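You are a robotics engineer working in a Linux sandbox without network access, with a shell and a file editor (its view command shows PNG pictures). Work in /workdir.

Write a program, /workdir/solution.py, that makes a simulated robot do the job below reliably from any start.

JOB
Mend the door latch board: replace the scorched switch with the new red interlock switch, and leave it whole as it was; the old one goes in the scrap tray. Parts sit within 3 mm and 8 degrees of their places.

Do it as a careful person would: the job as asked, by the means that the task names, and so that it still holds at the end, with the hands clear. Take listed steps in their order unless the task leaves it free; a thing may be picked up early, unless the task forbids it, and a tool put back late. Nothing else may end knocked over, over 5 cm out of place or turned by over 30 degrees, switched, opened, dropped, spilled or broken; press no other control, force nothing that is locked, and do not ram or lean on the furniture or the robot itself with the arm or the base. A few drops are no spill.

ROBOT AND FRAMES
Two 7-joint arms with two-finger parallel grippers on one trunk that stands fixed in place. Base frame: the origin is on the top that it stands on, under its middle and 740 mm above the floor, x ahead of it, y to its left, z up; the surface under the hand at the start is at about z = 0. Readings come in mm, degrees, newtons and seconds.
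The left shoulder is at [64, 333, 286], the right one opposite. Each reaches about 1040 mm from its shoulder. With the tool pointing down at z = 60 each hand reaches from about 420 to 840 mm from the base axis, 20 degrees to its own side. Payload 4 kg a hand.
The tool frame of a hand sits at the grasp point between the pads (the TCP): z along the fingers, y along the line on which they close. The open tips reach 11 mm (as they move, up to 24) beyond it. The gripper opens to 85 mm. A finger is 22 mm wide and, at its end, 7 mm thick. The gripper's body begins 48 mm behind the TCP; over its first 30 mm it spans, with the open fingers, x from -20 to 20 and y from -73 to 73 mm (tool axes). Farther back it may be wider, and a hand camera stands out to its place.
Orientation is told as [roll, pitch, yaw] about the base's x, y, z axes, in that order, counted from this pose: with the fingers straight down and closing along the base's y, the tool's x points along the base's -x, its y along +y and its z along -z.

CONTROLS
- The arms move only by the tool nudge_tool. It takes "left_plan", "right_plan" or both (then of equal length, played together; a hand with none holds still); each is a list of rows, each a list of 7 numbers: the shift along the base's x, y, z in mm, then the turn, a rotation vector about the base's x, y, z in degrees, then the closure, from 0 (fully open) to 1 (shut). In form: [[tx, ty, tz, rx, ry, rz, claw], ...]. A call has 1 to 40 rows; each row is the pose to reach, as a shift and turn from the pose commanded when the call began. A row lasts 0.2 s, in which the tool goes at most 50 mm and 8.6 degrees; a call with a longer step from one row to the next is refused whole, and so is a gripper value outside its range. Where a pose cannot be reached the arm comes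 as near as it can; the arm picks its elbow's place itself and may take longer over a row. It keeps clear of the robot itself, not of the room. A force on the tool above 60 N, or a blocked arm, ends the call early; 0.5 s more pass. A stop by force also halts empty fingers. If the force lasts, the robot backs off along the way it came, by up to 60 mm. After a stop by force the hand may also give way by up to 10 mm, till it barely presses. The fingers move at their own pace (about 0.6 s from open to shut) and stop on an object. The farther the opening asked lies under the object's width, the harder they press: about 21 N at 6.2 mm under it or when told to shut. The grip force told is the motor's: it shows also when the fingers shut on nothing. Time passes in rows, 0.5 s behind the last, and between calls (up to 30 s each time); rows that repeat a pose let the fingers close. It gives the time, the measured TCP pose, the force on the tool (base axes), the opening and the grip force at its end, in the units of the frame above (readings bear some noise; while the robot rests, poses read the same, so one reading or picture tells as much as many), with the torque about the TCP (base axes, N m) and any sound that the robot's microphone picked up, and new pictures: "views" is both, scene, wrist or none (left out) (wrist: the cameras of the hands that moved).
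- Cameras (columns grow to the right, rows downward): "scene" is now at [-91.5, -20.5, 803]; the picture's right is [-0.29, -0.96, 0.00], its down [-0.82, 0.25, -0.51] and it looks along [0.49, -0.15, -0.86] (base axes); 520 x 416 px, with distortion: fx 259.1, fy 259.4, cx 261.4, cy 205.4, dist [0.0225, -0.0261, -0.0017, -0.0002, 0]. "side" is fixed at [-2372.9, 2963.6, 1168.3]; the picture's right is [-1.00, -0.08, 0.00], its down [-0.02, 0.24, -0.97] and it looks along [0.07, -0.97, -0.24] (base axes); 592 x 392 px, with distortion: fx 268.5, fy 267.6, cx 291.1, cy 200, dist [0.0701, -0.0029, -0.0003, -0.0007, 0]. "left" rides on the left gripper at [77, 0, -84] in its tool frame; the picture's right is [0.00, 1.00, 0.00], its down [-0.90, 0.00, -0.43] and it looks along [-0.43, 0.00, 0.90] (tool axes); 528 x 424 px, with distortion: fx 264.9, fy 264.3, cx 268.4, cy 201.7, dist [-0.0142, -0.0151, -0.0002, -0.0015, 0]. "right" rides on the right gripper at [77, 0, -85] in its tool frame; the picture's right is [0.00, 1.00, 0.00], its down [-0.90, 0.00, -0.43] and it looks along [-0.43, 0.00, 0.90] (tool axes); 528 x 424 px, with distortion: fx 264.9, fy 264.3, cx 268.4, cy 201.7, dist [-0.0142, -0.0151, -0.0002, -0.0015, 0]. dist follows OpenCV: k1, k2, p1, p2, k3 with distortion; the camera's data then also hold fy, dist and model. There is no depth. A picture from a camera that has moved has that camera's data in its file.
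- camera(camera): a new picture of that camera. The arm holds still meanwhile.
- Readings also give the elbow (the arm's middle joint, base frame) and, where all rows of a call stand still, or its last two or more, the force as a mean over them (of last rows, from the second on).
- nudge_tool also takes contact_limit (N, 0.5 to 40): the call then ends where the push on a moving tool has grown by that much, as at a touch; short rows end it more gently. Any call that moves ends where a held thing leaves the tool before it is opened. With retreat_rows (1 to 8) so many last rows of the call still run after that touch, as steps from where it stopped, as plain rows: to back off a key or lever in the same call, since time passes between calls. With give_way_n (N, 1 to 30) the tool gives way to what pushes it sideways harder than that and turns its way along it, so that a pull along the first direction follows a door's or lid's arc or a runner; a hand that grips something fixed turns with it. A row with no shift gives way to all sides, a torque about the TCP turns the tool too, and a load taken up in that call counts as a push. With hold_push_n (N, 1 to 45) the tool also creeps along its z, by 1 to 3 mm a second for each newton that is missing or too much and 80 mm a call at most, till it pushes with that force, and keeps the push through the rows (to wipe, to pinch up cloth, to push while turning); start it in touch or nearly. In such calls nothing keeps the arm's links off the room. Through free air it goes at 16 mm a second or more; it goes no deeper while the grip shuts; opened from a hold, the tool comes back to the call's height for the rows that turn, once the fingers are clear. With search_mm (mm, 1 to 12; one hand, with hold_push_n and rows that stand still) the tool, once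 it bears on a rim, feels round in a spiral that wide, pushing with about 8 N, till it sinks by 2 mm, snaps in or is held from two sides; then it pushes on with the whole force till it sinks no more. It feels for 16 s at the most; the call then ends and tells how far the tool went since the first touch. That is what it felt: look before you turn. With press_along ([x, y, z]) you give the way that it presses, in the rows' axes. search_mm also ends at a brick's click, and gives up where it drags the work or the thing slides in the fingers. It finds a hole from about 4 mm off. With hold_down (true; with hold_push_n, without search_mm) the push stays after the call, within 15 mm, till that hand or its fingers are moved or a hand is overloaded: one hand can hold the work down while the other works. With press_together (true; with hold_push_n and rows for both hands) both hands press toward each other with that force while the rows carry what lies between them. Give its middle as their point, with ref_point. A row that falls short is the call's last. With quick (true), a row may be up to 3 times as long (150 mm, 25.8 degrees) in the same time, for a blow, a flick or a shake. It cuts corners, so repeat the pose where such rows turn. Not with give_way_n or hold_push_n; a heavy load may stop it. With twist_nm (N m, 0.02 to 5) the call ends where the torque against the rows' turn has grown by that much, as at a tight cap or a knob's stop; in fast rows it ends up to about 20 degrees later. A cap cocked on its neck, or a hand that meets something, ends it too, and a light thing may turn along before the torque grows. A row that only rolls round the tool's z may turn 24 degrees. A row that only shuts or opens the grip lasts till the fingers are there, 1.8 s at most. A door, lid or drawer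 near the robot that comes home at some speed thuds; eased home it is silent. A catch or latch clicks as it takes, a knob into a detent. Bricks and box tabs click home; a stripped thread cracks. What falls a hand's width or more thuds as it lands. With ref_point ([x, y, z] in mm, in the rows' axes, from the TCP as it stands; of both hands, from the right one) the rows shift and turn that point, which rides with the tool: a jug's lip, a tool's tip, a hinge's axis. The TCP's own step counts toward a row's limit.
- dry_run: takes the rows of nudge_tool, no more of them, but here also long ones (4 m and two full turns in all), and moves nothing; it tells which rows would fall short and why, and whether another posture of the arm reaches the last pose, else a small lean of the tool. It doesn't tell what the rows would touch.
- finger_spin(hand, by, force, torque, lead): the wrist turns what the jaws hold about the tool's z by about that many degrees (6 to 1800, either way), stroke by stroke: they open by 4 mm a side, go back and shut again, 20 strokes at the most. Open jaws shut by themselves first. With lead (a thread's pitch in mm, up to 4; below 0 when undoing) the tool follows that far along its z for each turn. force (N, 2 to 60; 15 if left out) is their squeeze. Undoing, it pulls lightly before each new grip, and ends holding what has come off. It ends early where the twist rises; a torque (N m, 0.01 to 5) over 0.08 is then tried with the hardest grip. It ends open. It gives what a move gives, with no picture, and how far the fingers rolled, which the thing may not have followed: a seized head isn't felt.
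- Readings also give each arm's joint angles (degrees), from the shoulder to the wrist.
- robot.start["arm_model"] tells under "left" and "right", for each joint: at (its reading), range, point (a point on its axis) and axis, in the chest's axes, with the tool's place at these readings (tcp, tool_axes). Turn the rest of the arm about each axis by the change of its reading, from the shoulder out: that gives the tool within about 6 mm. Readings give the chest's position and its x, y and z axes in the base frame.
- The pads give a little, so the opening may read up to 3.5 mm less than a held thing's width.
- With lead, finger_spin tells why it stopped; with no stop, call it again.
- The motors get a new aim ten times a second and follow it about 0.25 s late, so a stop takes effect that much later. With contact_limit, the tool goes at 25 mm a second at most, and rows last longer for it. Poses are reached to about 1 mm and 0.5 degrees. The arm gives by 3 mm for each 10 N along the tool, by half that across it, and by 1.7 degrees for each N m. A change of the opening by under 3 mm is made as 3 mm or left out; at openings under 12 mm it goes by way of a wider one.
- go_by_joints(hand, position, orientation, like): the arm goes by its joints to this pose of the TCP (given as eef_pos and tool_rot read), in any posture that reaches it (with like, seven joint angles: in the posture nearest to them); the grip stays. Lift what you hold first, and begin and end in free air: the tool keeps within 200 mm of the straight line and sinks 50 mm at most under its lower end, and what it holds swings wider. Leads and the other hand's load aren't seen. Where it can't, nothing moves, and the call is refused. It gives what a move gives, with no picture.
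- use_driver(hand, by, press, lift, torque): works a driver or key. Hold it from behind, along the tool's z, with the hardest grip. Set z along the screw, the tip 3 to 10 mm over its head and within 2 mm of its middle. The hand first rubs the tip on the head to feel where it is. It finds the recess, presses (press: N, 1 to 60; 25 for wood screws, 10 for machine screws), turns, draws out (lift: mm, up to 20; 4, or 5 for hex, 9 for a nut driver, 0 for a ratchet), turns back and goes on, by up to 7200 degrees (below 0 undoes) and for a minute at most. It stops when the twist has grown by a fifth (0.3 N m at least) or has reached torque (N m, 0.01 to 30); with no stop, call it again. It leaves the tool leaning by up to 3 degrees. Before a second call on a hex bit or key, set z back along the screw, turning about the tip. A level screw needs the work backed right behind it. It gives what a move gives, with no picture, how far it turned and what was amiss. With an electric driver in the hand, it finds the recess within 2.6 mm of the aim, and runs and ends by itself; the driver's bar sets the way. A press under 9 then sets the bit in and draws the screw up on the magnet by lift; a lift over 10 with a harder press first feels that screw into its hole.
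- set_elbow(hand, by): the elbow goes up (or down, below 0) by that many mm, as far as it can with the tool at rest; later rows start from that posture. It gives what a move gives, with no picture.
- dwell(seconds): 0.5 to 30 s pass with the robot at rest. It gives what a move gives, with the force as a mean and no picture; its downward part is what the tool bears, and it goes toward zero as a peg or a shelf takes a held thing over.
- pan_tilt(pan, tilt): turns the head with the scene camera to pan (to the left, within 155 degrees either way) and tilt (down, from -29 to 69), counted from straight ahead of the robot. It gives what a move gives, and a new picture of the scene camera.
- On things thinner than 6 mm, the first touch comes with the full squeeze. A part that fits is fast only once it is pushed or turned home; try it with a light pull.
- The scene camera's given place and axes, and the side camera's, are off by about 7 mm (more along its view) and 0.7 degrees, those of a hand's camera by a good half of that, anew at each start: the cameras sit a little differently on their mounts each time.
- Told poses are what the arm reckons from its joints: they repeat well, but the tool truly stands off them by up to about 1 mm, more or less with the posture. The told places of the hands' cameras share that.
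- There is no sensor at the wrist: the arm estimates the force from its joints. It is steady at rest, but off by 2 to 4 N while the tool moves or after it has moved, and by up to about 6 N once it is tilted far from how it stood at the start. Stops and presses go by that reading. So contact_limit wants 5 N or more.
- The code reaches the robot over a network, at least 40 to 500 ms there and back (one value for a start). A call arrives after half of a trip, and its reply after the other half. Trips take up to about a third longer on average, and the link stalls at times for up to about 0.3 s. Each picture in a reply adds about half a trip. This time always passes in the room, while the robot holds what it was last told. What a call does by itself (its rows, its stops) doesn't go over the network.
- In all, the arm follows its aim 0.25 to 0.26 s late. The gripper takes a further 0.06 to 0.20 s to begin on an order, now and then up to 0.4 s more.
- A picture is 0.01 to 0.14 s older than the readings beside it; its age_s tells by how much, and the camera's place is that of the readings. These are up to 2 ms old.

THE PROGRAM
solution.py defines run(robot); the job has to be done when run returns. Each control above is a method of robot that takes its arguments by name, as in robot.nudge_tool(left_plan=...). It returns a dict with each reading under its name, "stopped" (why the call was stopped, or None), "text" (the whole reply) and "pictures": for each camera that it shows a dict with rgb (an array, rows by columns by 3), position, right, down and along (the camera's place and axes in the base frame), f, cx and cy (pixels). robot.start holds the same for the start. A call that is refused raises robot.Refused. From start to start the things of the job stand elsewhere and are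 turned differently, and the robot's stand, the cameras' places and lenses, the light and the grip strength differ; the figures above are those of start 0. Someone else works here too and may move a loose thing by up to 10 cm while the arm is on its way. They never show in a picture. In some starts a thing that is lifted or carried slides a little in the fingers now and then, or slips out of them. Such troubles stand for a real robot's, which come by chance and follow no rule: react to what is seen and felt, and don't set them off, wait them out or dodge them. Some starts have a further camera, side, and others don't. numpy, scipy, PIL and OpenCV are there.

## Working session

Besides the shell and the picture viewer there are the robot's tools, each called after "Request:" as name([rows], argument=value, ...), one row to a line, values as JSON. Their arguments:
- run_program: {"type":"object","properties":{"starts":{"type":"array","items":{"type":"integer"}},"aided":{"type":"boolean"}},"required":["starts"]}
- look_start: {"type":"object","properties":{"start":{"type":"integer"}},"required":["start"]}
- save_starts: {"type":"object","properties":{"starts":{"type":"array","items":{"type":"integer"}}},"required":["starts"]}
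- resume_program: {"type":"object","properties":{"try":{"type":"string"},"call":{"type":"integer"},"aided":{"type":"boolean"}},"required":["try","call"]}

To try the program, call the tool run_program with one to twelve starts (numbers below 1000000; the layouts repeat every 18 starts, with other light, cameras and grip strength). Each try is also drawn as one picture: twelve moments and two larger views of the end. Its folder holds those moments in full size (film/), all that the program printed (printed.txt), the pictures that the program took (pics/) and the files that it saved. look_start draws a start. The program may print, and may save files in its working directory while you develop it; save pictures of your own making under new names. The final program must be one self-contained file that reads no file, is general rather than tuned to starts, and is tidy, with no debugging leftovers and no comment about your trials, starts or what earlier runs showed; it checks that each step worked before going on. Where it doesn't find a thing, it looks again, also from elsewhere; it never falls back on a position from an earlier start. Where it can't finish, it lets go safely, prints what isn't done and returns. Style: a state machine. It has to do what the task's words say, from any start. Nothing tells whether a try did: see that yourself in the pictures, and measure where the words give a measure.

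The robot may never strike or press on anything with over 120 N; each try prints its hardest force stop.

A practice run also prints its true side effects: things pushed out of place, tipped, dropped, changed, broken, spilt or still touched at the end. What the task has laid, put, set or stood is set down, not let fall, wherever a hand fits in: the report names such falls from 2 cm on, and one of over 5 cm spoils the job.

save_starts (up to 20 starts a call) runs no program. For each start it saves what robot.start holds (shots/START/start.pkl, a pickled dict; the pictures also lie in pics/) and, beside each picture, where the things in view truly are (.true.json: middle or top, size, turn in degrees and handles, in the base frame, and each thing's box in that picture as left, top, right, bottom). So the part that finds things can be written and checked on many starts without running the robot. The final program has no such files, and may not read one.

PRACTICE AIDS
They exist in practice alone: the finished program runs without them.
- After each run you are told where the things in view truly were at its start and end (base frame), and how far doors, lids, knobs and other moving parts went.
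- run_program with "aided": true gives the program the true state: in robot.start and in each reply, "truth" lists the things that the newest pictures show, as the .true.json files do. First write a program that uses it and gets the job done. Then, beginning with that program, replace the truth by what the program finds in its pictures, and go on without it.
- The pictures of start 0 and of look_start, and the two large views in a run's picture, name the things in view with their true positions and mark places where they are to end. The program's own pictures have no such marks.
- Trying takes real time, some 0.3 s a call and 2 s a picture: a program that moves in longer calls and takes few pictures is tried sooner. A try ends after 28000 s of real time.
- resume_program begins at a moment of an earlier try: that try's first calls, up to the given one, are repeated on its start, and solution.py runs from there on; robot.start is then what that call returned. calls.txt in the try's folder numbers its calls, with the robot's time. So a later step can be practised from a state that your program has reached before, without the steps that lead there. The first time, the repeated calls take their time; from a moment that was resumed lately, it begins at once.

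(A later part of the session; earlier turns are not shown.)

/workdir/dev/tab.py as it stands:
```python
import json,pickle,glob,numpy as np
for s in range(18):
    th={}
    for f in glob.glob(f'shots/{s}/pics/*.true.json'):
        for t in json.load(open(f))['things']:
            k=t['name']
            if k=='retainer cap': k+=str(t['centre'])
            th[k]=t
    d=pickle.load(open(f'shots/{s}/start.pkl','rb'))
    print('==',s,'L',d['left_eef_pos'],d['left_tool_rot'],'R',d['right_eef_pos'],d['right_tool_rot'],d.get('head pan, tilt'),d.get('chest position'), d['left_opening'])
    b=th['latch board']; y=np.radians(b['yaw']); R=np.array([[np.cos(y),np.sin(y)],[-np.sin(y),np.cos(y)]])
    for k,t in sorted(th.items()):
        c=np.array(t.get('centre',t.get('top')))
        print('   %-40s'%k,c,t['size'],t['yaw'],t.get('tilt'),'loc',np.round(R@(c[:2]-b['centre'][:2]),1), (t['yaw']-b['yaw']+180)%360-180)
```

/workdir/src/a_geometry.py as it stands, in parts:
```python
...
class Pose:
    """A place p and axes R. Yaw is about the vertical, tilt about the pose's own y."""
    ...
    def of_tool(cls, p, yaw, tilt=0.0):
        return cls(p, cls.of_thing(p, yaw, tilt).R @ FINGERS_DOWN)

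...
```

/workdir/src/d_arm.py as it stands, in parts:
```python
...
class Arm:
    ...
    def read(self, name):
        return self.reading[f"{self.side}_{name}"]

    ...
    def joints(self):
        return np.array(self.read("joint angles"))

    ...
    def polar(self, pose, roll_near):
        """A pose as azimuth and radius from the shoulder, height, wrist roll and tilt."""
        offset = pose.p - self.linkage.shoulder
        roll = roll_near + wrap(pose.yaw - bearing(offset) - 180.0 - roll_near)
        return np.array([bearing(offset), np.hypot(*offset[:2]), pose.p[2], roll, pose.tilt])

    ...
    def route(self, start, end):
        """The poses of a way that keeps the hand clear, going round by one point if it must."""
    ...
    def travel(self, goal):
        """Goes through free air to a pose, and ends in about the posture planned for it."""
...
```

```bash
cd /workdir && cat src/d_arm.py && cat dev/tail_survey.py
```

```text
# ------------------------------------------------------------------------------- arms

FULL_OPENING = 85.3
TIP_REACH = 24.4            # nearly shut fingertips beyond the TCP
PAD_HALF_WIDTH = 11.0
UPPER_ARM, FOREARM, HAND = 420.8, 314.3, 309.5
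HAND_BALLS = np.array([     # the hand's envelope in its tool frame: x, y, z, radius
    [0, 0, -310, 50], [0, 0, -260, 50], [0, 0, -210, 50], [0, 0, -165, 50], [0, 0, -120, 48],
    [0, 0, -75, 42], [0, 35, -45, 27], [0, -35, -45, 27], [0, 15, 3, 20], [0, -15, 3, 20],
    [67, 0, -90, 30]], float)
MAST_BALLS = np.array([[0, 0, 25, 52], [0, 0, 75, 40], [5, 0, 120, 42], [-55, 0, 125, 45],
                       [-91, -10, 800, 75]]
                      + [[-10 - 0.1 * z, 0, z, 28] for z in range(160, 760, 40)], float)
HIGH = 400.0                # a TCP height that clears everything on the table
INWARD = 35.0               # an arm folds and unfolds turned this far toward the middle
FOLDED = (-25.0, 40.0, 20.0)        # shoulder, elbow and wrist angles
HALF_FOLDED = (-12.0, 62.0, 58.0)
UNFOLDED = (0.0, 85.0, 95.0)


def gap_between(balls, others):
    distance = np.linalg.norm(balls[:, None, :3] - others[None, :, :3], axis=2)
    return (distance - balls[:, None, 3] - others[None, :, 3]).min()


def balls_along(start, end, radius, count):
    return np.c_[np.linspace(start, end, count), np.full(count, float(radius))]


class Linkage:
    """The kinematics of one arm."""

    def __init__(self, start, side):
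        model = start["arm_model"][side]
        chest = Pose(start["chest position"], np.array(start["chest axes"]).T)
        self.at = np.array(model["at"])
        self.limits = np.array(model["range"])
        self.points = chest.apply(model["point"])
        self.axes = np.array(model["axis"]) @ chest.R.T
        self.axes /= np.linalg.norm(self.axes, axis=1, keepdims=True)
        tool_axes = Rotation.from_matrix(np.array(model["tool_axes"]).T).as_matrix()
        self.tool = chest @ Pose(model["tcp"], tool_axes)
        self.shoulder = np.r_[self.points[0, :2], self.points[1, 2]]

    def forward(self, joints):
        """The tool's pose, and each joint's point and axis."""
        turns = turn(self.axes * (np.asarray(joints) - self.at)[:, None])
        link, points, axes = Pose(), [], []
        for point, axis, rotation in zip(self.points, self.axes, turns):
            points.append(link.apply(point))
            axes.append(link.R @ axis)
            link = link @ Pose(point - rotation @ point, rotation)
        return link @ self.tool, np.array(points), np.array(axes)

    def upright(self, azimuth, bends, roll=0.0):
        """The posture that lies in the vertical plane at this azimuth."""
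        shoulder, elbow, wrist = bends
        return np.array([azimuth * self.axes[0, 2], shoulder, 0, elbow, 0, wrist, roll])

    def inverse(self, pose, swing):
        """Joint angles for a tool pose, elbow up and swung aside by `swing`; or None."""
        span = pose.apply([0, 0, -HAND]) - self.shoulder
        length = np.linalg.norm(span)
        cosine = (length ** 2 - UPPER_ARM ** 2 - FOREARM ** 2) / (2 * UPPER_ARM * FOREARM)
        if not -0.85 < cosine < 1.0:
            return None
        elbow = np.arccos(cosine)
        shoulder = (np.arccos(span[2] / length)
                    - np.arctan2(FOREARM * np.sin(elbow), UPPER_ARM + FOREARM * cosine))
        joints = self.upright(bearing(span), np.degrees([shoulder, elbow, np.pi - shoulder - elbow]),
                              wrap(pose.yaw - bearing(span) - 180.0))
        for _ in range(20):
            joints[2] += np.clip(swing - joints[2], -12.5, 12.5)
            tool, points, axes = self.forward(joints)
            error = np.r_[pose.p - tool.p, 300 * np.radians(turn_vector(pose.R @ tool.R.T))]
            if np.abs(error).max() < 1.0 and joints[2] == swing:
                return wrap(joints)
            jacobian = np.vstack([np.cross(axes, tool.p - points).T, 300 * axes.T])
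            jacobian[:, 2] = 0.0
            step = np.degrees(np.linalg.solve(jacobian.T @ jacobian + 30 * np.eye(7),
                                              jacobian.T @ error))
            joints += step / max(1.0, np.abs(step).max() / 25.0)
        return None

    def column_balls(self):
        return balls_along(self.shoulder * [1, 1, 0], self.shoulder, 58, 7)

    def link_balls(self, joints):
        points = self.forward(joints)[1]
        return np.vstack([balls_along(self.shoulder, points[3], 55, 9),
                          balls_along(points[3], points[5], 48, 7)])


class Arm:
    """One arm: finds postures and ways that keep clear, and moves along them."""

    def __init__(self, robot, side, room):
        self.robot, self.side, self.room = robot, side, room
        self.reading = dict(robot.start)
        self.linkage = Linkage(robot.start, side)
        self.inward = -INWARD * np.sign(self.linkage.shoulder[1])
        other = Linkage(robot.start, "right" if side == "left" else "left")
        self.fixed_balls = np.vstack([MAST_BALLS, other.column_balls(),
                                      other.link_balls(other.upright(-self.inward, FOLDED))])
        self.aim = self.pose            # the commanded pose, as far as it is known
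        self.claw = 0.0
        self.load = None                # the part in the fingers
        self.folded = False
        self.mount = Pose()             # how the camera sits off its told place
        self.calibrated = False

    # readings

    def read(self, name):
        return self.reading[f"{self.side}_{name}"]

    @property
    def pose(self):
        rotation = Rotation.from_euler("xyz", self.read("tool_rot"), degrees=True)
        return Pose(self.read("eef_pos"), rotation.as_matrix() @ FINGERS_DOWN)

    @property
    def joints(self):
        return np.array(self.read("joint angles"))

    @property
    def opening(self):
        return self.read("opening")

    def look(self):
        picture = self.robot.camera(camera=self.side)["pictures"][self.side]
        return View(picture, self.pose, self.opening, self.mount)

    # planning

    def hand_clearance(self, pose):
        balls = np.c_[pose.apply(HAND_BALLS[:, :3]), HAND_BALLS[:, 3]]
        return min(gap_between(balls, self.fixed_balls),
                   gap_between(balls, self.linkage.column_balls()),
                   self.room.clearance(balls))

    def posture(self, pose):
        """The strain of the easiest posture for a pose, and its joints; (inf, None) if none."""
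        best = (np.inf, None)
        hand_gap = self.hand_clearance(pose)
        if hand_gap < 3:
            return best
        for swing in (0.0, 25.0, -25.0, 50.0, -50.0):
            if best[0] < abs(swing) / 50.0 + 0.3:
                break
            joints = self.linkage.inverse(pose, swing)
            if joints is None:
                continue
            slack = np.minimum(joints - self.linkage.limits[:, 0], self.linkage.limits[:, 1] - joints)
            gap = min(hand_gap, gap_between(self.linkage.link_balls(joints), self.fixed_balls))
            if gap < 3 or np.any(slack < [10, 10, 10, 2, 10, 5, 15]) or joints[3] < 14:
                continue
            strain = (abs(swing) / 50.0 + max(0, 35 - gap) / 10.0 + max(0, 55 - slack[6]) / 20.0
                      + max(0, joints[3] - 136) / 3.0 + max(0, 35 - joints[3]) / 10.0
                      + max(0, 18 - abs(joints[5])) / 9.0)
            if strain < best[0]:
                best = (strain, joints)
        return best

    def polar(self, pose, roll_near):
        """A pose as azimuth and radius from the shoulder, height, wrist roll and tilt."""
        offset = pose.p - self.linkage.shoulder
        roll = roll_near + wrap(pose.yaw - bearing(offset) - 180.0 - roll_near)
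        return np.array([bearing(offset), np.hypot(*offset[:2]), pose.p[2], roll, pose.tilt])

    def from_polar(self, polar):
        azimuth, radius, z, roll, tilt = polar
        p = self.linkage.shoulder * [1, 1, 0] + radius * heading(azimuth) + z * UP
        return Pose.of_tool(p, roll + azimuth + 180.0, tilt)

    def sweep(self, start, end):
        """The poses of a move that is straight in polar terms, one to a row."""
        change = np.abs(end - start)
        length = np.linalg.norm([np.radians(change[0]) * max(start[1], end[1]), *change[1:3]])
        angle = np.hypot(end[0] + end[3] - start[0] - start[3], change[4])
        rows = int(max(length / 40.0, angle / 7.5)) + 1
        return [self.from_polar(polar) for polar in np.linspace(start, end, rows + 1)[1:]]

    def route(self, start, end):
        """The poses of a way that keeps the hand clear, going round by one point if it must."""
        ends = min(self.hand_clearance(self.from_polar(polar)) for polar in (start, end))
        wanted = min(15.0, ends - 3.0)
        detours = [np.array([azimuth, radius, z, roll, 0.0]) for azimuth, radius, z, roll in
                   itertools.product(
                                     np.add.outer(np.linspace(start[0], end[0], 3), [-12, 0, 12]).ravel(),
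                                     (270, 350, 430, 510, 590), max(start[2], end[2]) + np.array([0, 120, 240]),
                                     np.linspace(start[3], end[3], 3))]
        weights = np.array([7.0, 1.0, 1.0, 1.0, 1.0])
        detours.sort(key=lambda via: np.linalg.norm((via - start) * weights)
                     + np.linalg.norm((via - end) * weights))
        for via in [None] + detours:
            if via is None:
                poses = self.sweep(start, end)
            elif self.posture(self.from_polar(via))[1] is not None:
                poses = self.sweep(start, via) + self.sweep(via, end)
            else:
                continue
            if all(self.hand_clearance(pose) >= wanted for pose in poses):
                return poses
        raise Trouble(f"the {self.side} hand finds no clear way")

    # moving

    def run_rows(self, poses, **options):
        rows = [[*(pose.p - self.aim.p), *turn_vector(pose.R @ self.aim.R.T), self.claw]
                for pose in poses]
        reply = self.robot.nudge_tool(**{f"{self.side}_plan": np.array(rows).tolist()}, **options)
        self.reading.update(reply)
        reached = self.pose
        if reply["stopped"] or not self.is_at(poses[-1]):
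            self.aim = reached
        else:
            self.aim = poses[-1]
        self.check_load()
        return reply

    def check_load(self):
        if self.load and self.opening < self.load.shape.grip - 5:
            part, self.load = self.load, None
            part.slipped_out(self.pose)
            raise Trouble(f"the {part.name} slipped out of the fingers")

    def is_at(self, pose):
        reached = self.pose
        return (np.linalg.norm(reached.p - pose.p) < 4.0
                and np.linalg.norm(turn_vector(reached.R @ pose.R.T)) < 2.0)

    def straight(self, goal, step=35.0, **options):
        """A short straight move in rows of `step` mm."""
        shift, rotation = goal.p - self.aim.p, turn_vector(goal.R @ self.aim.R.T)
        rows = int(max(np.linalg.norm(shift) / step, np.linalg.norm(rotation) / 7.5)) + 1
        poses = [Pose(self.aim.p + part * shift, turn(part * rotation) @ self.aim.R)
                 for part in np.linspace(0, 1, min(rows, 40) + 1)[1:]]
        return self.run_rows(poses, **options)

    def rise_to(self, z, step=35.0):
        if self.aim.p[2] < z - 1.0:
            self.straight(self.aim.at_height(z), step)

    def settle_at(self, goal):
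        """Goes to a near pose and takes out what the arm is left short of it."""
        self.straight(goal)
        for _ in range(3):
            error = goal.p - self.pose.p
            twist = turn_vector(goal.R @ self.pose.R.T)[2]
            if np.hypot(*error[:2]) < 0.4 and abs(twist) < 0.3:
                break
            self.straight(Pose(self.aim.p + 0.7 * error, turn(0.7 * twist * UP) @ self.aim.R))

    def by_joints(self, joints, pose=None):
        pose = pose or self.linkage.forward(joints)[0]
        orientation = Rotation.from_matrix(pose.R @ FINGERS_DOWN).as_euler("xyz", degrees=True)
        self.reading.update(self.robot.go_by_joints(
            hand=self.side, position=pose.p.tolist(), orientation=orientation.tolist(),
            like=joints.tolist()))
        self.aim = self.pose
        self.check_load()

    def travel(self, goal):
        """Goes through free air to a pose, and ends in about the posture planned for it."""
        joints = self.posture(goal)[1]
        if joints is None:
            raise Trouble(f"the {self.side} hand cannot reach {goal.p.round()}")
        poses = self.route(self.polar(self.aim, self.joints[6]), self.polar(goal, joints[6]))
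        for first in range(0, len(poses), 20):
            leg = poses[first:first + 20]
            self.run_rows(leg)
            if not self.is_at(leg[-1]):
                self.catch_up(leg)
        elbow = self.linkage.forward(joints)[1][3]
        if (np.linalg.norm(self.read("elbow") - elbow) > 110
                or abs(self.joints[6] - joints[6]) > 40):
            self.by_joints(joints, goal)

    def catch_up(self, leg):
        """Finishes by the joints a leg on which the arm's own choice of posture got stuck."""
        if np.linalg.norm(self.read("contact_force")) > 15:
            raise Trouble(f"the {self.side} hand met something on its way")
        joints = self.posture(leg[-1])[1]
        if joints is None:
            raise Trouble(f"the {self.side} arm got stuck on its way")
        self.by_joints(joints, leg[-1])

    def set_opening(self, width):
        claw = float(np.clip(1.0 - width / FULL_OPENING, 0.0, 1.0))
        if claw != self.claw:
            self.claw = claw
            self.run_rows([self.aim] * 4)

    def fold(self):
        """Lifts the hand clear and folds the arm up over its base."""
        if self.folded:
            return
        azimuth = self.polar(self.pose, 0.0)[0]
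        if azimuth / self.inward > 1.0:
            azimuth = self.inward
        self.travel(self.from_polar([azimuth, 310.0, HIGH, np.clip(self.joints[6], -90, 90), 0.0]))
        self.by_joints(self.linkage.upright(azimuth, HALF_FOLDED, self.joints[6]))
        self.by_joints(self.linkage.upright(self.inward, FOLDED, self.joints[6]))
        self.folded = True

    def unfold(self):
        if self.folded:
            for bends in (HALF_FOLDED, UNFOLDED):
                self.by_joints(self.linkage.upright(self.inward, bends, self.joints[6]))
            self.folded = False


import pickle,time
class View:
    def __init__(s,picture,tool,opening,mount): s.d=dict(pic=picture,tool=(tool.p,tool.R),opening=opening)
class Room:
    def clearance(s,b): return 999
def run(robot):
    arms=[Arm(robot,s,Room()) for s in('left','right')]
    mid=(arms[0].pose.p+arms[1].pose.p)/2
    for a in arms: a.rise_to(HIGH)
    arms.sort(key=lambda a:abs(a.pose.p[1])); a,o=arms
    o.fold(); print('folded',o.side,o.joints,o.reading['time'])
    st=np.r_[0.65*mid[:2],HIGH]; az=bearing(st-a.linkage.shoulder); out=[]
    for roll in sorted((-135,-45,45,135),reverse=bool(a.joints[6]>0)):
        t=time.process_time(); a.travel(Pose.of_tool(st,az+180+roll)); print(a.side,st,roll,a.joints,a.reading['time'],time.process_time()-t)
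        out.append(a.look().d)
    pickle.dump(out,open('survey.pkl','wb'))
```

```bash
cd /workdir && cat dev/t2.py dev/cam0.py dev/show.py && python3 dev/tab.py
```

```text
import sys; sys.path.insert(0,'dev')
from cam0 import *
from scipy.optimize import least_squares
files=[f'runs/002_start0/{n}.pkl' for n in('b0','b1','b2','b3','b4')]+[f'runs/004_start0/{n}.pkl' for n in('d0','e0','e1','e3','e4','e5','e6','old_up','bar_up')]
vs=[V(f) for f in files]
for v in vs: v.g=cv2.GaussianBlur(v.rgb.astype(np.float32).mean(2),(0,0),0.7)
def cam(v,m): return v.R@Rot.from_rotvec(m[3:6],degrees=True).as_matrix(), v.t+v.R@m[:3]
def W(b,P):
    a=np.radians(b[2]); P=np.asarray(P,float)
    return np.stack([b[0]+P[...,0]*np.cos(a)-P[...,1]*np.sin(a),b[1]+P[...,0]*np.sin(a)+P[...,1]*np.cos(a),P[...,2]],-1)
def model(d):
    hx,y0,y1=d[:3]; P=[];N=[]
    for t in np.linspace(-.95,.95,50):
        P+=[[t*hx,y0,19],[t*hx,y1,19]];N+=[[0,-1,0],[0,1,0]]
    for t in np.linspace(.05,.95,25):
        P+=[[hx,y0+t*(y1-y0),19],[-hx,y0+t*(y1-y0),19]];N+=[[1,0,0],[-1,0,0]]
    S=[[sx*d[3],y,19+d[6]] for sx in(-1,1) for y in d[4:6]]
    return np.array(P),np.array(N,float),np.array(S)
def edges(v,R,t,P,N,reach):
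    uv=v.proj(P,R,t); T=v.proj(P+np.cross([0,0,1],N)*.5,R,t)-uv; n=np.stack([T[:,1],-T[:,0]],1); n/=np.linalg.norm(n,axis=1)[:,None]
    n*=np.sign(((v.proj(P+N*.5,R,t)-uv)*n).sum(1))[:,None]
    s=np.arange(-reach-1,reach+1.01,.25); X=(uv[:,None]+s[None,:,None]*n[:,None]).astype(np.float32)
    pr=cv2.remap(v.g,X[...,0],X[...,1],cv2.INTER_CUBIC,borderMode=cv2.BORDER_REPLICATE)
    g=pr[:,:-4]-pr[:,4:]; s=s[2:-2]; k=np.clip(g.argmax(1),2,g.shape[1]-3); i=np.arange(len(P))
    a,b,c=g[i,k-2],g[i,k],g[i,k+2]; off=s[k]+.5*np.clip(.5*(a-c)/np.minimum(a-2*b+c,-1e-6),-1,1)
    ok=(b>15)&(np.abs(off)<reach)&(uv[:,0]>3)&(uv[:,0]<524)&(uv[:,1]>3)&(uv[:,1]<420)
    return uv+off[:,None]*n,n,ok
def screw(v,R,t,b,S):
    r=.15; X,Y=np.meshgrid(np.arange(-35,36)*r,np.arange(-35,36)*r)
    uv=v.proj(W(b,np.stack([S[0]+X,S[1]+Y,X*0+S[2]],-1)),R,t).astype(np.float32)
    im=cv2.remap(v.g,uv[...,0],uv[...,1],cv2.INTER_CUBIC)
    x,y=X[20:-20,20:-20],Y[20:-20,20:-20]
    T=cv2.GaussianBlur(-(((abs(x)<.4)&(abs(y)<1.8))|((abs(y)<.4)&(abs(x)<1.8))).astype(np.float32),(0,0),2.5)
    m=cv2.matchTemplate(im,T,cv2.TM_CCOEFF_NORMED); j,i=np.unravel_index(m.argmax(),m.shape)
    if m.max()<.7 or min(i,j)<1 or max(i,j)>39: return None
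    f=lambda a,b,c:.5*(a-c)/(a-2*b+c)
    return v.proj(W(b,S+[(i-20+f(*m[j,i-1:i+2]))*r,(j-20+f(*m[j-1:j+2,i]))*r,0]),R,t)
x=np.r_[np.zeros(6),377,-217,-24,82,-42,34,76,-36,28,0.3,0]; x[:3]=[0,-2,7]
x=np.r_[x,np.zeros(6*len(vs))]
def cv_(x,i): return cam(vs[i],x[:6]+x[17+6*i:23+6*i])
for reach in(14,8,4,2,2,2):
    P,N,S=model(x[9:]); obs=[]
    for i,v in enumerate(vs):
        R,t=cv_(x,i); e=edges(v,R,t,W(x[6:9],P),W([0,0,x[8]],N),reach)
        obs.append((e,[screw(v,R,t,x[6:9],s) for s in S] if reach<5 else [None]*4))
    def res(x,detail=False):
        P,N,S=model(x[9:]); out=[];so=[]
        for i,(v,((u,n,ok),sc)) in enumerate(zip(vs,obs)):
            R,t=cv_(x,i); out.append((((v.proj(W(x[6:9],P),R,t)-u)*n).sum(1)+x[16])[ok])
            so+=[3*(v.proj(W(x[6:9],s),R,t)-o) for s,o in zip(S,sc) if o is not None]
        if detail: return out,so
        pr=[(x[9:17]-[82,-42,34,76,-36,28,.3,0])*(0.01 if reach<5 else 30),[(x[10]+x[11]+8)*30],(x[17:].reshape(-1,6)*[1,1,1,5,5,5]).ravel()*(.6 if reach<5 else 10)]
        return np.concatenate(out+so+pr)
    x=least_squares(res,x,loss='soft_l1',f_scale=.3,max_nfev=15).x
    o,so=res(x,True)
    print(reach,np.round(x[:17],2),'med',np.median(np.abs(np.concatenate(o))).round(3),len(so),np.round(np.sqrt(np.mean(np.square(so)))/3,3) if so else '')
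print(np.round(x[17:].reshape(-1,6),2))
np.save('dev/x0.npy',x)
ims=[]
for i,z in((7,19),(7,29.3),(11,19),(11,29.3)):
    R,t=cv_(x,i); ims.append(grid(vs[i].rect(x[6:8],x[8],z,(100,30),0.125,R,t),(100,30),0.125))
cv2.imwrite('view/a.png',np.vstack(ims)[:,:,::-1])
import numpy as np,cv2,pickle
from scipy.spatial.transform import Rotation as Rot
class V:
    def __init__(s,f):
        d=pickle.load(open(f,'rb')); s.d=d; p=d['pic']; s.p=p; s.rgb=p['rgb']
        s.K=np.array([[p['f'],0,p['cx']],[0,p['fy'],p['cy']],[0,0,1]]); s.dist=np.array(p['dist'],float)
        s.R=Rot.from_matrix(np.array([p['right'],p['down'],p['along']]).T).as_matrix(); s.t=np.array(p['position'],float)
    def proj(s,P,R=None,t=None):
        R=s.R if R is None else R; t=s.t if t is None else t
        c=(np.asarray(P,float)-t)@R; x=c[...,0]/c[...,2]; y=c[...,1]/c[...,2]; r2=x*x+y*y; k1,k2,p1,p2,k3=s.dist
        g=1+k1*r2+k2*r2*r2
        return np.stack([s.K[0,0]*(x*g+2*p1*x*y+p2*(r2+2*x*x))+s.K[0,2], s.K[1,1]*(y*g+p1*(r2+2*y*y)+2*p2*x*y)+s.K[1,2]],-1)
    def rect(s,c,yaw,z,ext=(100,60),res=0.2,R=None,t=None):
        X,Y=np.meshgrid(np.arange(-ext[0],ext[0],res),np.arange(ext[1],-ext[1],-res)); a=np.radians(yaw)
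        P=np.stack([c[0]+X*np.cos(a)-Y*np.sin(a),c[1]+X*np.sin(a)+Y*np.cos(a),X*0+z],-1)
        uv=s.proj(P,R,t).astype(np.float32)
        return cv2.remap(s.rgb,uv[...,0],uv[...,1],cv2.INTER_CUBIC)
def grid(im,ext,res,step=10):
    im=im.copy()
    for x in range(-int(ext[0]//step)*step,int(ext[0]),step):
        u=int(round((x+ext[0])/res)); cv2.line(im,(u,0),(u,12),(0,255,255),1); cv2.putText(im,str(x),(u-10,24),0,0.35,(0,255,255),1)
        for y in range(-int(ext[1]//step)*step,int(ext[1]),step):
            v=int(round((ext[1]-y)/res)); cv2.drawMarker(im,(u,v),(0,255,255),0,5)
            if x==0: cv2.putText(im,str(y),(2,v+4),0,0.35,(0,255,255),1)
    return im
import sys,pickle,cv2,numpy as np
# show.py out scale cols file[:x0,y0,x1,y1] ...
out,sc,cols=sys.argv[1],float(sys.argv[2]),int(sys.argv[3])
ims=[]
for a in sys.argv[4:]:
    f,*c=a.split(':')
    im=pickle.load(open(f,'rb'))['pic']['rgb'][:,:,::-1] if f.endswith('pkl') else cv2.imread(f)
    if c:
        x0,y0,x1,y1=map(int,c[0].split(',')); im=im[y0:y1,x0:x1]
    im=cv2.resize(np.ascontiguousarray(im),None,fx=sc,fy=sc,interpolation=cv2.INTER_CUBIC)
    cv2.putText(im,'/'.join(f.split('/')[-1:]),(3,14),0,0.45,(0,255,255),1)
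    ims.append(im)
H=max(i.shape[0] for i in ims);W=max(i.shape[1] for i in ims)
ims=[cv2.copyMakeBorder(i,0,H-i.shape[0],0,W-i.shape[1],0) for i in ims]
while len(ims)%cols: ims.append(np.zeros_like(ims[0]))
cv2.imwrite('view/'+out+'.png',np.vstack([np.hstack(ims[i:i+cols]) for i in range(0,len(ims),cols)]))
== 0 L [374.8, -36.5, 349.6] [0.0, 0.0, 0.0] R [411.8, -431.4, 335.8] [0.1, 0.1, 0.0] [-16.6, 59.4] [0.1, 0.1, 285.9] 85.3
   blue sensing switch                      [ 417. -230.   24.] [19.0, 36.0, 10.0] -24.0 0 loc [41.8  4.4] 0.0
   grey monitor switch                      [ 344. -198.   24.] [19.0, 36.0, 10.0] -24.0 0 loc [-37.9   3.9] 0.0
   keeper bar                               [ 377. -217.   34.] [158.0, 16.0, 10.0] -24.0 0 loc [0. 0.] 0.0
   latch board                              [ 377. -217.   24.] [180.0, 100.0, 48.0] -24.0 0 loc [0. 0.] 0.0
   leaflet                                  [551. -71. 133.] [420.0, 193.0, 265.0] -40.0 0 loc [ 99.6 204.1] -16.0
   red interlock switch                     [ 213. -115.    5.] [19.0, 36.0, 10.0] -129.0 0 loc [-191.3   26.5] -105.0
   retainer cap[315.0, -190.0, 47.0]        [ 315. -190.   47.] [18.0, 18.0, 15.0] -24.0 0 loc [-67.6  -0.6] 0.0
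   retainer cap[439.0, -245.0, 47.0]        [ 439. -245.   47.] [18.0, 18.0, 15.0] -24.0 0 loc [68.  -0.4] 0.0
   scorched switch                          [ 380. -214.   24.] [19.0, 36.0, 10.0] -24.0 0 loc [1.5 4. ] 0.0
   scrap                                    [ 511. -387.    4.] [114.0, 84.0] -45.0 None loc [ 191.6 -100.8] -21.0
   scrap tray                               [ 511. -387.   12.] [120.0, 90.0, 24.0] -45.0 0 loc [ 191.6 -100.8] -21.0
== 1 L [521.4, 473.6, 266.5] [0.0, 0.0, 0.0] R [376.0, -7.3, 338.6] [0.0, 0.0, 0.0] [1.3, 68.9] [0.1, -0.1, 285.9] 85.1
   blue sensing switch                      [213. 103.  24.] [19.0, 36.0, 10.0] -115.0 0 loc [42.2  4.2] 0.0
   grey monitor switch                      [246. 176.  24.] [19.0, 36.0, 10.0] -115.0 0 loc [-37.9   3.3] 0.0
   keeper bar                               [227. 143.  34.] [158.0, 16.0, 10.0] -115.0 0 loc [0. 0.] 0.0
   latch board                              [227. 143.  24.] [180.0, 100.0, 48.0] -115.0 0 loc [0. 0.] 0.0
   leaflet                                  [428. 249. 133.] [420.0, 193.0, 265.0] -91.0 0 loc [-181.   137.4] 24.0
   red interlock switch                     [99. 27.  5.] [19.0, 36.0, 10.0] 154.0 0 loc [159.2 -67. ] -91.0
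   retainer cap[198.0, 81.0, 47.0]          [198.  81.  47.] [18.0, 18.0, 15.0] -115.0 0 loc [68.4 -0.1] 0.0
   retainer cap[255.0, 205.0, 47.0]         [255. 205.  47.] [18.0, 18.0, 15.0] -115.0 0 loc [-68.   -0.8] 0.0
   scorched switch                          [230. 140.  24.] [19.0, 36.0, 10.0] -115.0 0 loc [1.5 4. ] 0.0
   scrap                                    [ 187. -135.    4.] [114.0, 84.0] -90.0 None loc [268.9  81.2] 25.0
   scrap tray                               [ 187. -135.   12.] [120.0, 90.0, 24.0] -90.0 0 loc [268.9  81.2] 25.0
== 2 L [469.6, 273.2, 267.3] [0.0, 0.0, -0.1] R [447.3, -108.1, 322.5] [0.0, 0.0, -0.1] None [0.1, 0.1, 285.9] 85.2
   blue sensing switch                      [238.  12.  24.] [19.0, 36.0, 10.0] -114.0 0 loc [40.9  4. ] 0.0
   grey monitor switch                      [270.  85.  24.] [19.0, 36.0, 10.0] -114.0 0 loc [-38.8   3.5] 0.0
   keeper bar                               [251.  51.  34.] [158.0, 16.0, 10.0] -114.0 0 loc [0. 0.] 0.0
   latch board                              [251.  51.  24.] [180.0, 100.0, 48.0] -114.0 0 loc [0. 0.] 0.0
   leaflet                                  [477.  53. 133.] [420.0, 193.0, 265.0] -81.0 0 loc [-93.7 205.6] 33.0
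   retainer cap[278.0, 113.0, 47.0]         [278. 113.  47.] [18.0, 18.0, 15.0] -114.0 0 loc [-67.6  -0.6] 0.0
   scorched switch                          [254.  48.  24.] [19.0, 36.0, 10.0] -114.0 0 loc [1.5 4. ] 0.0
   scrap                                    [ 237. -185.    4.] [114.0, 84.0] -90.0 None loc [221.3  83.2] 24.0
   scrap tray                               [ 237. -185.   12.] [120.0, 90.0, 24.0] -90.0 0 loc [221.3  83.2] 24.0
== 3 L [451.7, -87.4, 302.1] [0.0, 0.0, 0.0] R [420.4, -450.2, 312.9] [-0.1, 0.0, 0.1] None [0.0, 0.2, 285.8] 85.2
   blue sensing switch                      [ 335. -155.   24.] [19.0, 36.0, 10.0] -41.0 0 loc [41.4  4.2] 0.0
   grey monitor switch                      [ 274. -103.   24.] [19.0, 36.0, 10.0] -41.0 0 loc [-38.7   3.4] 0.0
   keeper bar                               [ 301. -131.   34.] [158.0, 16.0, 10.0] -41.0 0 loc [0. 0.] 0.0
   latch board                              [ 301. -131.   24.] [180.0, 100.0, 48.0] -41.0 0 loc [0. 0.] 0.0
   leaflet                                  [490.  -5. 133.] [420.0, 193.0, 265.0] -53.0 0 loc [ 60.  219.1] -12.0
   retainer cap[352.0, -176.0, 47.0]        [ 352. -176.   47.] [18.0, 18.0, 15.0] -41.0 0 loc [68.  -0.5] 0.0
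   scorched switch                          [ 305. -129.   24.] [19.0, 36.0, 10.0] -41.0 0 loc [1.7 4.1] 0.0
   scrap                                    [ 440. -317.    4.] [114.0, 84.0] -45.0 None loc [226.9 -49.2] -4.0
   scrap tray                               [ 440. -317.   12.] [120.0, 90.0, 24.0] -45.0 0 loc [226.9 -49.2] -4.0
== 4 L [375.9, -9.9, 276.9] [0.0, 0.0, 0.0] R [467.9, -496.4, 269.3] [0.0, 0.0, 0.0] [-23.9, 58.5] [-0.2, -0.0, 285.8] 85.1
   blue sensing switch                      [ 346. -329.   24.] [19.0, 36.0, 10.0] 7.0 0 loc [41.8  3.9] 0.0
   grey monitor switch                      [ 266. -338.   24.] [19.0, 36.0, 10.0] 7.0 0 loc [-38.7   4.8] 0.0
   keeper bar                               [ 305. -338.   34.] [158.0, 16.0, 10.0] 7.0 0 loc [0. 0.] 0.0
   latch board                              [ 305. -338.   24.] [180.0, 100.0, 48.0] 7.0 0 loc [0. 0.] 0.0
   leaflet                                  [529. -47. 133.] [420.0, 193.0, 265.0] -45.0 0 loc [257.8 261.5] -52.0
   red interlock switch                     [ 371. -205.    5.] [19.0, 36.0, 10.0] 54.0 0 loc [ 81.7 124. ] 47.0
   retainer cap[373.0, -330.0, 47.0]        [ 373. -330.   47.] [18.0, 18.0, 15.0] 7.0 0 loc [68.5 -0.3] 0.0
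   scorched switch                          [ 306. -333.   24.] [19.0, 36.0, 10.0] 7.0 0 loc [1.6 4.8] 0.0
   scrap                                    [ 511. -387.    4.] [114.0, 84.0] -45.0 None loc [198.5 -73.7] -52.0
   scrap tray                               [ 511. -387.   12.] [120.0, 90.0, 24.0] -45.0 0 loc [198.5 -73.7] -52.0
== 5 L [500.1, 600.3, 265.3] [0.1, 0.0, -0.1] R [376.3, 7.7, 300.5] [0.0, 0.0, 0.0] None [-0.1, 0.1, 286.0] 85.2
   blue sensing switch                      [211.  79.  24.] [19.0, 36.0, 10.0] -105.0 0 loc [40.2  4.6] 0.0
   grey monitor switch                      [231. 156.  24.] [19.0, 36.0, 10.0] -105.0 0 loc [-39.4   3.9] 0.0
   keeper bar                               [217. 119.  34.] [158.0, 16.0, 10.0] -105.0 0 loc [0. 0.] 0.0
   latch board                              [217. 119.  24.] [180.0, 100.0, 48.0] -105.0 0 loc [0. 0.] 0.0
   leaflet                                  [442. 168. 133.] [420.0, 193.0, 265.0] -78.0 0 loc [-105.6  204.7] 27.0
   red interlock switch                     [241. 350.   5.] [19.0, 36.0, 10.0] -170.0 0 loc [-229.3  -36.6] -65.0
   retainer cap[199.0, 54.0, 47.0]          [199.  54.  47.] [18.0, 18.0, 15.0] -105.0 0 loc [67.4 -0.6] 0.0
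   retainer cap[235.0, 185.0, 47.0]         [235. 185.  47.] [18.0, 18.0, 15.0] -105.0 0 loc [-68.4   0.3] 0.0
   scorched switch                          [221. 117.  24.] [19.0, 36.0, 10.0] -105.0 0 loc [0.9 4.4] 0.0
   scrap                                    [ 187. -135.    4.] [114.0, 84.0] -90.0 None loc [253.1  36.8] 15.0
   scrap tray                               [ 187. -135.   12.] [120.0, 90.0, 24.0] -90.0 0 loc [253.1  36.8] 15.0
== 6 L [413.4, 200.6, 350.5] [-0.1, 0.0, 0.0] R [425.1, -176.5, 304.1] [0.0, 0.0, 0.0] [-21.5, 65.4] [-0.1, -0.1, 285.8] 85.3
   grey monitor switch                      [237.  36.  24.] [19.0, 36.0, 10.0] -135.0 0 loc [-38.2   4.2] 0.0
   keeper bar                               [207.  12.  34.] [158.0, 16.0, 10.0] -135.0 0 loc [0. 0.] 0.0
   latch board                              [207.  12.  24.] [180.0, 100.0, 48.0] -135.0 0 loc [0. 0.] 0.0
   leaflet                                  [472.  10. 133.] [420.0, 193.0, 265.0] -75.0 0 loc [-186.   188.8] 60.0
   red interlock switch                     [234. 179.   5.] [19.0, 36.0, 10.0] -96.0 0 loc [-137.2  -99. ] 39.0
   retainer cap[159.0, -36.0, 47.0]         [159. -36.  47.] [18.0, 18.0, 15.0] -135.0 0 loc [67.9 -0. ] 0.0
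   retainer cap[255.0, 59.0, 47.0]          [255.  59.  47.] [18.0, 18.0, 15.0] -135.0 0 loc [-67.2   0.7] 0.0
   scorched switch                          [209.   8.  24.] [19.0, 36.0, 10.0] -135.0 0 loc [1.4 4.2] 0.0
   scrap                                    [ 237. -185.    4.] [114.0, 84.0] -90.0 None loc [118.1 160.5] 45.0
   scrap tray                               [ 237. -185.   12.] [120.0, 90.0, 24.0] -90.0 0 loc [118.1 160.5] 45.0
== 7 L [453.7, -73.3, 350.6] [0.0, 0.0, 0.1] R [424.8, -646.1, 284.1] [-0.1, -0.1, 0.1] [-34.0, 63.5] [0.1, 0.0, 286.0] 85.3
   blue sensing switch                      [ 392. -303.   24.] [19.0, 36.0, 10.0] -56.0 0 loc [40.8  5. ] 0.0
   grey monitor switch                      [ 347. -237.   24.] [19.0, 36.0, 10.0] -56.0 0 loc [-39.1   4.6] 0.0
   keeper bar                               [ 365. -272.   34.] [158.0, 16.0, 10.0] -56.0 0 loc [0. 0.] 0.0
   latch board                              [ 365. -272.   24.] [180.0, 100.0, 48.0] -56.0 0 loc [0. 0.] 0.0
   leaflet                                  [481. -50. 133.] [420.0, 193.0, 265.0] -57.0 0 loc [-119.2  220.3] -1.0
   red interlock switch                     [ 180. -230.    5.] [19.0, 36.0, 10.0] -8.0 0 loc [-138.3 -129.9] 48.0
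   retainer cap[327.0, -216.0, 47.0]        [ 327. -216.   47.] [18.0, 18.0, 15.0] -56.0 0 loc [-67.7  -0.2] 0.0
   retainer cap[404.0, -328.0, 47.0]        [ 404. -328.   47.] [18.0, 18.0, 15.0] -56.0 0 loc [68.2  1. ] 0.0
   scorched switch                          [ 369. -270.   24.] [19.0, 36.0, 10.0] -56.0 0 loc [0.6 4.4] 0.0
   scrap                                    [ 511. -387.    4.] [114.0, 84.0] -45.0 None loc [177.   56.7] 11.0
   scrap tray                               [ 511. -387.   12.] [120.0, 90.0, 24.0] -45.0 0 loc [177.   56.7] 11.0
== 8 L [369.5, 71.7, 340.4] [0.0, 0.0, 0.0] R [399.4, -228.0, 283.8] [-0.1, 0.0, -0.1] [-1.4, 64.5] [0.2, -0.1, 285.9] 85.3
   blue sensing switch                      [243. -62.  24.] [19.0, 36.0, 10.0] -76.0 0 loc [41.   3.2] 0.0
   grey monitor switch                      [225.  16.  24.] [19.0, 36.0, 10.0] -76.0 0 loc [-39.1   4.6] 0.0
   keeper bar                               [230. -23.  34.] [158.0, 16.0, 10.0] -76.0 0 loc [0. 0.] 0.0
   latch board                              [230. -23.  24.] [180.0, 100.0, 48.0] -76.0 0 loc [0. 0.] 0.0
   leaflet                                  [523.  63. 133.] [420.0, 193.0, 265.0] -86.0 0 loc [-12.6 305.1] -10.0
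   red interlock switch                     [256. 206.   5.] [19.0, 36.0, 10.0] 81.0 0 loc [-215.9   80.6] 157.0
   retainer cap[214.0, 44.0, 47.0]          [214.  44.  47.] [18.0, 18.0, 15.0] -76.0 0 loc [-68.9   0.7] 0.0
   retainer cap[246.0, -89.0, 47.0]         [246. -89.  47.] [18.0, 18.0, 15.0] -76.0 0 loc [67.9 -0.4] 0.0
   scorched switch                          [234. -23.  24.] [19.0, 36.0, 10.0] -76.0 0 loc [1.  3.9] 0.0
   scrap                                    [ 287. -235.    4.] [114.0, 84.0] -90.0 None loc [219.5   4. ] -14.0
   scrap tray                               [ 287. -235.   12.] [120.0, 90.0, 24.0] -90.0 0 loc [219.5   4. ] -14.0
== 9 L [434.5, 614.1, 278.0] [0.0, 0.0, -0.1] R [375.6, 23.8, 320.9] [0.0, 0.0, 0.0] [4.9, 69.7] [0.1, 0.1, 285.8] 85.2
   blue sensing switch                      [260. 160.  24.] [19.0, 36.0, 10.0] -52.0 0 loc [41.7  3. ] 0.0
   grey monitor switch                      [212. 224.  24.] [19.0, 36.0, 10.0] -52.0 0 loc [-38.3   4.6] 0.0
   keeper bar                               [232. 190.  34.] [158.0, 16.0, 10.0] -52.0 0 loc [ 0.8 -0.6] 0.0
   latch board                              [232. 191.  24.] [180.0, 100.0, 48.0] -52.0 0 loc [0. 0.] 0.0
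   leaflet                                  [491. 239. 133.] [420.0, 193.0, 265.0] -94.0 0 loc [121.6 233.6] -42.0
   red interlock switch                     [ 65. 176.   5.] [19.0, 36.0, 10.0] -77.0 0 loc [ -91.  -140.8] -25.0
   retainer cap[190.0, 244.0, 47.0]         [190. 244.  47.] [18.0, 18.0, 15.0] -52.0 0 loc [-67.6  -0.5] 0.0
   retainer cap[273.0, 137.0, 47.0]         [273. 137.  47.] [18.0, 18.0, 15.0] -52.0 0 loc [67.8 -0.9] 0.0
   scorched switch                          [236. 192.  24.] [19.0, 36.0, 10.0] -52.0 0 loc [1.7 3.8] 0.0
   scrap                                    [187. -35.   4.] [114.0, 84.0] -90.0 None loc [ 150.4 -174.6] -38.0
   scrap tray                               [187. -35.  12.] [120.0, 90.0, 24.0] -90.0 0 loc [ 150.4 -174.6] -38.0
== 10 L [487.6, 241.4, 309.7] [-0.1, 0.0, 0.3] R [442.8, -123.6, 273.3] [0.1, 0.2, -0.2] [8.8, 68.8] [-0.0, -0.1, 285.8] 85.1
   keeper bar                               [176.  13.  34.] [158.0, 16.0, 10.0] -56.0 0 loc [0. 0.] 0.0
   latch board                              [176.  13.  24.] [180.0, 100.0, 48.0] -56.0 0 loc [0. 0.] 0.0
   leaflet                                  [497. 194. 133.] [420.0, 193.0, 265.0] -105.0 0 loc [ 29.4 367.3] -49.0
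   red interlock switch                     [286. 343.   5.] [19.0, 36.0, 10.0] 18.0 0 loc [-212.1  275.7] 74.0
   retainer cap[138.0, 69.0, 47.0]          [138.  69.  47.] [18.0, 18.0, 15.0] -56.0 0 loc [-67.7  -0.2] 0.0
   retainer cap[214.0, -43.0, 47.0]         [214. -43.  47.] [18.0, 18.0, 15.0] -56.0 0 loc [67.7  0.2] 0.0
   scrap                                    [ 287. -185.    4.] [114.0, 84.0] -90.0 None loc [226.2 -18.7] -34.0
   scrap tray                               [ 287. -185.   12.] [120.0, 90.0, 24.0] -90.0 0 loc [226.2 -18.7] -34.0
== 11 L [417.8, 192.1, 317.9] [0.0, 0.0, 0.0] R [494.4, -226.1, 278.2] [0.0, -0.1, -0.1] [-4.6, 63.1] [-0.1, -0.1, 285.7] 85.1
   blue sensing switch                      [283.  72.  24.] [19.0, 36.0, 10.0] -93.0 0 loc [41.8  5.2] 0.0
   grey monitor switch                      [286. 152.  24.] [19.0, 36.0, 10.0] -93.0 0 loc [-38.3   4. ] 0.0
   keeper bar                               [280. 114.  34.] [158.0, 16.0, 10.0] -93.0 0 loc [0. 0.] 0.0
   latch board                              [280. 114.  24.] [180.0, 100.0, 48.0] -93.0 0 loc [0. 0.] 0.0
   leaflet                                  [571. -21. 133.] [420.0, 193.0, 265.0] -93.0 0 loc [119.6 297.7] 0.0
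   red interlock switch                     [ 176. -156.    5.] [19.0, 36.0, 10.0] 117.0 0 loc [275.1 -89.7] -150.0
   retainer cap[277.0, 46.0, 47.0]          [277.  46.  47.] [18.0, 18.0, 15.0] -93.0 0 loc [68.1  0.6] 0.0
   retainer cap[284.0, 181.0, 47.0]         [284. 181.  47.] [18.0, 18.0, 15.0] -93.0 0 loc [-67.1   0.5] 0.0
   scorched switch                          [285. 112.  24.] [19.0, 36.0, 10.0] -93.0 0 loc [1.7 5.1] 0.0
   scrap                                    [ 287. -235.    4.] [114.0, 84.0] -90.0 None loc [348.2  25.3] 3.0
   scrap tray                               [ 287. -235.   12.] [120.0, 90.0, 24.0] -90.0 0 loc [348.2  25.3] 3.0
== 12 L [455.5, 296.0, 284.9] [0.0, 0.0, -0.1] R [447.7, -103.1, 309.3] [0.0, 0.0, 0.0] None [0.2, -0.1, 285.9] 85.2
   latch board                              [185.  98.  24.] [180.0, 100.0, 48.0] -131.0 0 loc [0. 0.] 0.0
   leaflet                                  [497. 130. 133.] [420.0, 193.0, 265.0] -87.0 0 loc [-228.8  214.5] 44.0
   red interlock switch                     [230. -58.   5.] [19.0, 36.0, 10.0] -152.0 0 loc [ 88.2 136.3] -21.0
   scrap tray                               [ 237. -185.   12.] [120.0, 90.0, 24.0] -90.0 0 loc [179.5 224.9] 41.0
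== 13 L [429.4, 514.5, 345.7] [0.1, 0.0, 0.0] R [376.1, 10.7, 341.9] [0.0, 0.0, 0.0] [30.4, 68.8] [0.0, 0.1, 285.5] 85.3
   keeper bar                               [ 28. 164.  34.] [158.0, 16.0, 10.0] -49.0 0 loc [0. 0.] 0.0
   latch board                              [ 28. 164.  24.] [180.0, 100.0, 48.0] -49.0 0 loc [0. 0.] 0.0
   leaflet                                  [487. 220. 133.] [420.0, 193.0, 265.0] -97.0 0 loc [258.9 383.2] -48.0
   red interlock switch                     [187. 351.   5.] [19.0, 36.0, 10.0] -26.0 0 loc [-36.8 242.7] 23.0
   retainer cap[-17.0, 215.0, 47.0]         [-17. 215.  47.] [18.0, 18.0, 15.0] -49.0 0 loc [-68.   -0.5] 0.0
   retainer cap[72.0, 112.0, 47.0]          [ 72. 112.  47.] [18.0, 18.0, 15.0] -49.0 0 loc [68.1 -0.9] 0.0
   scrap                                    [238.  36.   4.] [114.0, 84.0] -23.0 None loc [234.4  74.5] 26.0
   scrap tray                               [238.  36.  12.] [120.0, 90.0, 24.0] -23.0 0 loc [234.4  74.5] 26.0
== 14 L [441.1, 128.2, 262.8] [0.0, 0.0, -0.1] R [484.4, -246.9, 277.0] [0.1, -0.1, -0.1] None [0.0, -0.2, 285.9] 85.1
   blue sensing switch                      [249. -62.  24.] [19.0, 36.0, 10.0] -92.0 0 loc [40.9  4.4] 0.0
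   grey monitor switch                      [251.  18.  24.] [19.0, 36.0, 10.0] -92.0 0 loc [-39.2   3.6] 0.0
   latch board                              [246. -21.  24.] [180.0, 100.0, 48.0] -92.0 0 loc [0. 0.] 0.0
   leaflet                                  [470.  78. 133.] [420.0, 193.0, 265.0] -80.0 0 loc [-106.8  220.4] 12.0
   scorched switch                          [250. -22.  24.] [19.0, 36.0, 10.0] -92.0 0 loc [0.9 4. ] 0.0
   scrap                                    [ 287. -235.    4.] [114.0, 84.0] -90.0 None loc [212.4  48.4] 2.0
   scrap tray                               [ 287. -235.   12.] [120.0, 90.0, 24.0] -90.0 0 loc [212.4  48.4] 2.0
== 15 L [413.4, 200.6, 272.1] [0.0, -0.1, -0.1] R [502.9, -206.1, 241.2] [0.0, 0.0, -0.1] [1.1, 57.6] [0.1, 0.1, 285.8] 85.3
   blue sensing switch                      [236. -43.  24.] [19.0, 36.0, 10.0] -83.0 0 loc [40.8  4.1] 0.0
   grey monitor switch                      [227.  36.  24.] [19.0, 36.0, 10.0] -83.0 0 loc [-38.7   4.8] 0.0
   keeper bar                               [227.  -3.  34.] [158.0, 16.0, 10.0] -83.0 0 loc [0. 0.] 0.0
   latch board                              [227.  -3.  24.] [180.0, 100.0, 48.0] -83.0 0 loc [0. 0.] 0.0
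   leaflet                                  [486.  -3. 133.] [420.0, 193.0, 265.0] -89.0 0 loc [ 31.6 257.1] -6.0
   red interlock switch                     [201. 232.   5.] [19.0, 36.0, 10.0] -25.0 0 loc [-236.4    2.8] 58.0
   retainer cap[220.0, 65.0, 47.0]          [220.  65.  47.] [18.0, 18.0, 15.0] -83.0 0 loc [-68.3   1.3] 0.0
   retainer cap[235.0, -70.0, 47.0]         [235. -70.  47.] [18.0, 18.0, 15.0] -83.0 0 loc [67.5 -0.2] 0.0
   scorched switch                          [232.  -3.  24.] [19.0, 36.0, 10.0] -83.0 0 loc [0.6 5. ] 0.0
   scrap                                    [ 237. -185.    4.] [114.0, 84.0] -90.0 None loc [181.9 -12.3] -7.0
   scrap tray                               [ 237. -185.   12.] [120.0, 90.0, 24.0] -90.0 0 loc [181.9 -12.3] -7.0
== 16 L [478.3, 258.6, 346.9] [0.0, -0.1, 0.0] R [440.4, -131.7, 265.5] [0.0, 0.0, 0.0] None [0.1, -0.1, 285.8] 85.3
   blue sensing switch                      [263.  39.  24.] [19.0, 36.0, 10.0] -16.0 0 loc [41.6  3.6] 0.0
   keeper bar                               [222.  47.  34.] [158.0, 16.0, 10.0] -16.0 0 loc [0. 0.] 0.0
   latch board                              [222.  47.  24.] [180.0, 100.0, 48.0] -16.0 0 loc [0. 0.] 0.0
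   leaflet                                  [475. 138. 133.] [420.0, 193.0, 265.0] -79.0 0 loc [218.1 157.2] -63.0
   retainer cap[288.0, 28.0, 47.0]          [288.  28.  47.] [18.0, 18.0, 15.0] -16.0 0 loc [68.7 -0.1] 0.0
   scrap tray                               [ 237. -185.   12.] [120.0, 90.0, 24.0] -90.0 0 loc [  78.4 -218.9] -74.0
== 17 L [432.3, 156.2, 254.2] [0.0, 0.1, 0.0] R [494.1, -224.4, 311.9] [0.0, -0.1, 0.0] [-2.0, 57.1] [0.1, -0.2, 285.7] 85.0
   keeper bar                               [219.  16.  34.] [158.0, 16.0, 10.0] -68.0 0 loc [0. 0.] 0.0
   latch board                              [219.  16.  24.] [180.0, 100.0, 48.0] -68.0 0 loc [0. 0.] 0.0
   leaflet                                  [516. -16. 133.] [420.0, 193.0, 265.0] -84.0 0 loc [140.9 263.4] -16.0
   red interlock switch                     [248. 183.   5.] [19.0, 36.0, 10.0] 78.0 0 loc [-144.    89.4] 146.0
   retainer cap[194.0, 79.0, 47.0]          [194.  79.  47.] [18.0, 18.0, 15.0] -68.0 0 loc [-67.8   0.4] 0.0
   retainer cap[245.0, -47.0, 47.0]         [245. -47.  47.] [18.0, 18.0, 15.0] -68.0 0 loc [68.2  0.5] 0.0
   scrap                                    [ 237. -185.    4.] [114.0, 84.0] -90.0 None loc [193.1 -58.6] -22.0
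   scrap tray                               [ 237. -185.   12.] [120.0, 90.0, 24.0] -90.0 0 loc [193.1 -58.6] -22.0
```

```bash
cd /workdir && python3 - <<'E'
import re
s=open('src/d_arm.py').read()
s=s.replace('''        self.shoulder = np.r_[self.points[0, :2], self.points[1, 2]]
''','''        self.shoulder = np.r_[self.points[0, :2], self.points[1, 2]]
        self.sense = np.sign(self.axes[0, 2])       # the two arms count their turns mirrored
''')
s=s.replace("return np.array([azimuth * self.axes[0, 2], shoulder, 0, elbow, 0, wrist, roll])","return np.array([azimuth * self.sense, shoulder, 0, elbow, 0, wrist, roll * self.sense])")
s=s.replace('''    @property
    def opening(self):''','''    @property
    def roll(self):
        return self.joints[6] * self.linkage.sense

    @property
    def opening(self):''')
s=s.replace("poses = self.route(self.polar(self.aim, self.joints[6]), self.polar(goal, joints[6]))","poses = self.route(self.polar(self.aim, self.roll),\n                           self.polar(goal, joints[6] * self.linkage.sense))")
s=s.replace("np.clip(self.joints[6], -90, 90)","np.clip(self.roll, -90, 90)")
s=s.replace("HALF_FOLDED, self.joints[6])","HALF_FOLDED, self.roll)").replace("FOLDED, self.joints[6])","FOLDED, self.roll)").replace("bends, self.joints[6])","bends, self.roll)")
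s=s.replace('''        detours = [np.array([azimuth, radius, z, roll, 0.0]) for azimuth, radius, z, roll in
                   itertools.product(
                                     np.add.outer(np.linspace(start[0], end[0], 3), [-12, 0, 12]).ravel(),
                                     (270, 350, 430, 510, 590), max(start[2], end[2]) + np.array([0, 120, 240]),
                                     np.linspace(start[3], end[3], 3))]
''','''        azimuths = np.add.outer(np.linspace(start[0], end[0], 3), [-12, 0, 12]).ravel()
        heights = max(start[2], end[2]) + np.array([0, 120, 240])
        detours = [np.array(via) for via in itertools.product(
            azimuths, (270, 350, 430, 510, 590), heights, np.linspace(start[3], end[3], 3), [0.0])]
''')
open('src/d_arm.py','w').write(s)
t=open('dev/tail_survey.py').read()
t=t.replace("reverse=bool(a.joints[6]>0)","reverse=bool(a.roll>0)")
t=t.replace("t=time.process_time(); a.travel(Pose.of_tool(st,az+180+roll)); print(a.side,st,roll,a.joints,a.reading['time'],time.process_time()-t)","a.travel(Pose.of_tool(st,az+180+roll))")
t=t.replace("    pickle.dump","    print(a.side,st.round(),a.joints,a.reading['time'])\n    pickle.dump")
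open('dev/tail_survey.py','w').write(t)
E
cat src/a_geometry.py src/d_arm.py dev/tail_survey.py > solution.py; grep -n "joints\[6\]" solution.py
```

```text
223:        return self.joints[6] * self.linkage.sense
368:                           self.polar(goal, joints[6] * self.linkage.sense))
376:                or abs(self.joints[6] - joints[6]) > 40):
```

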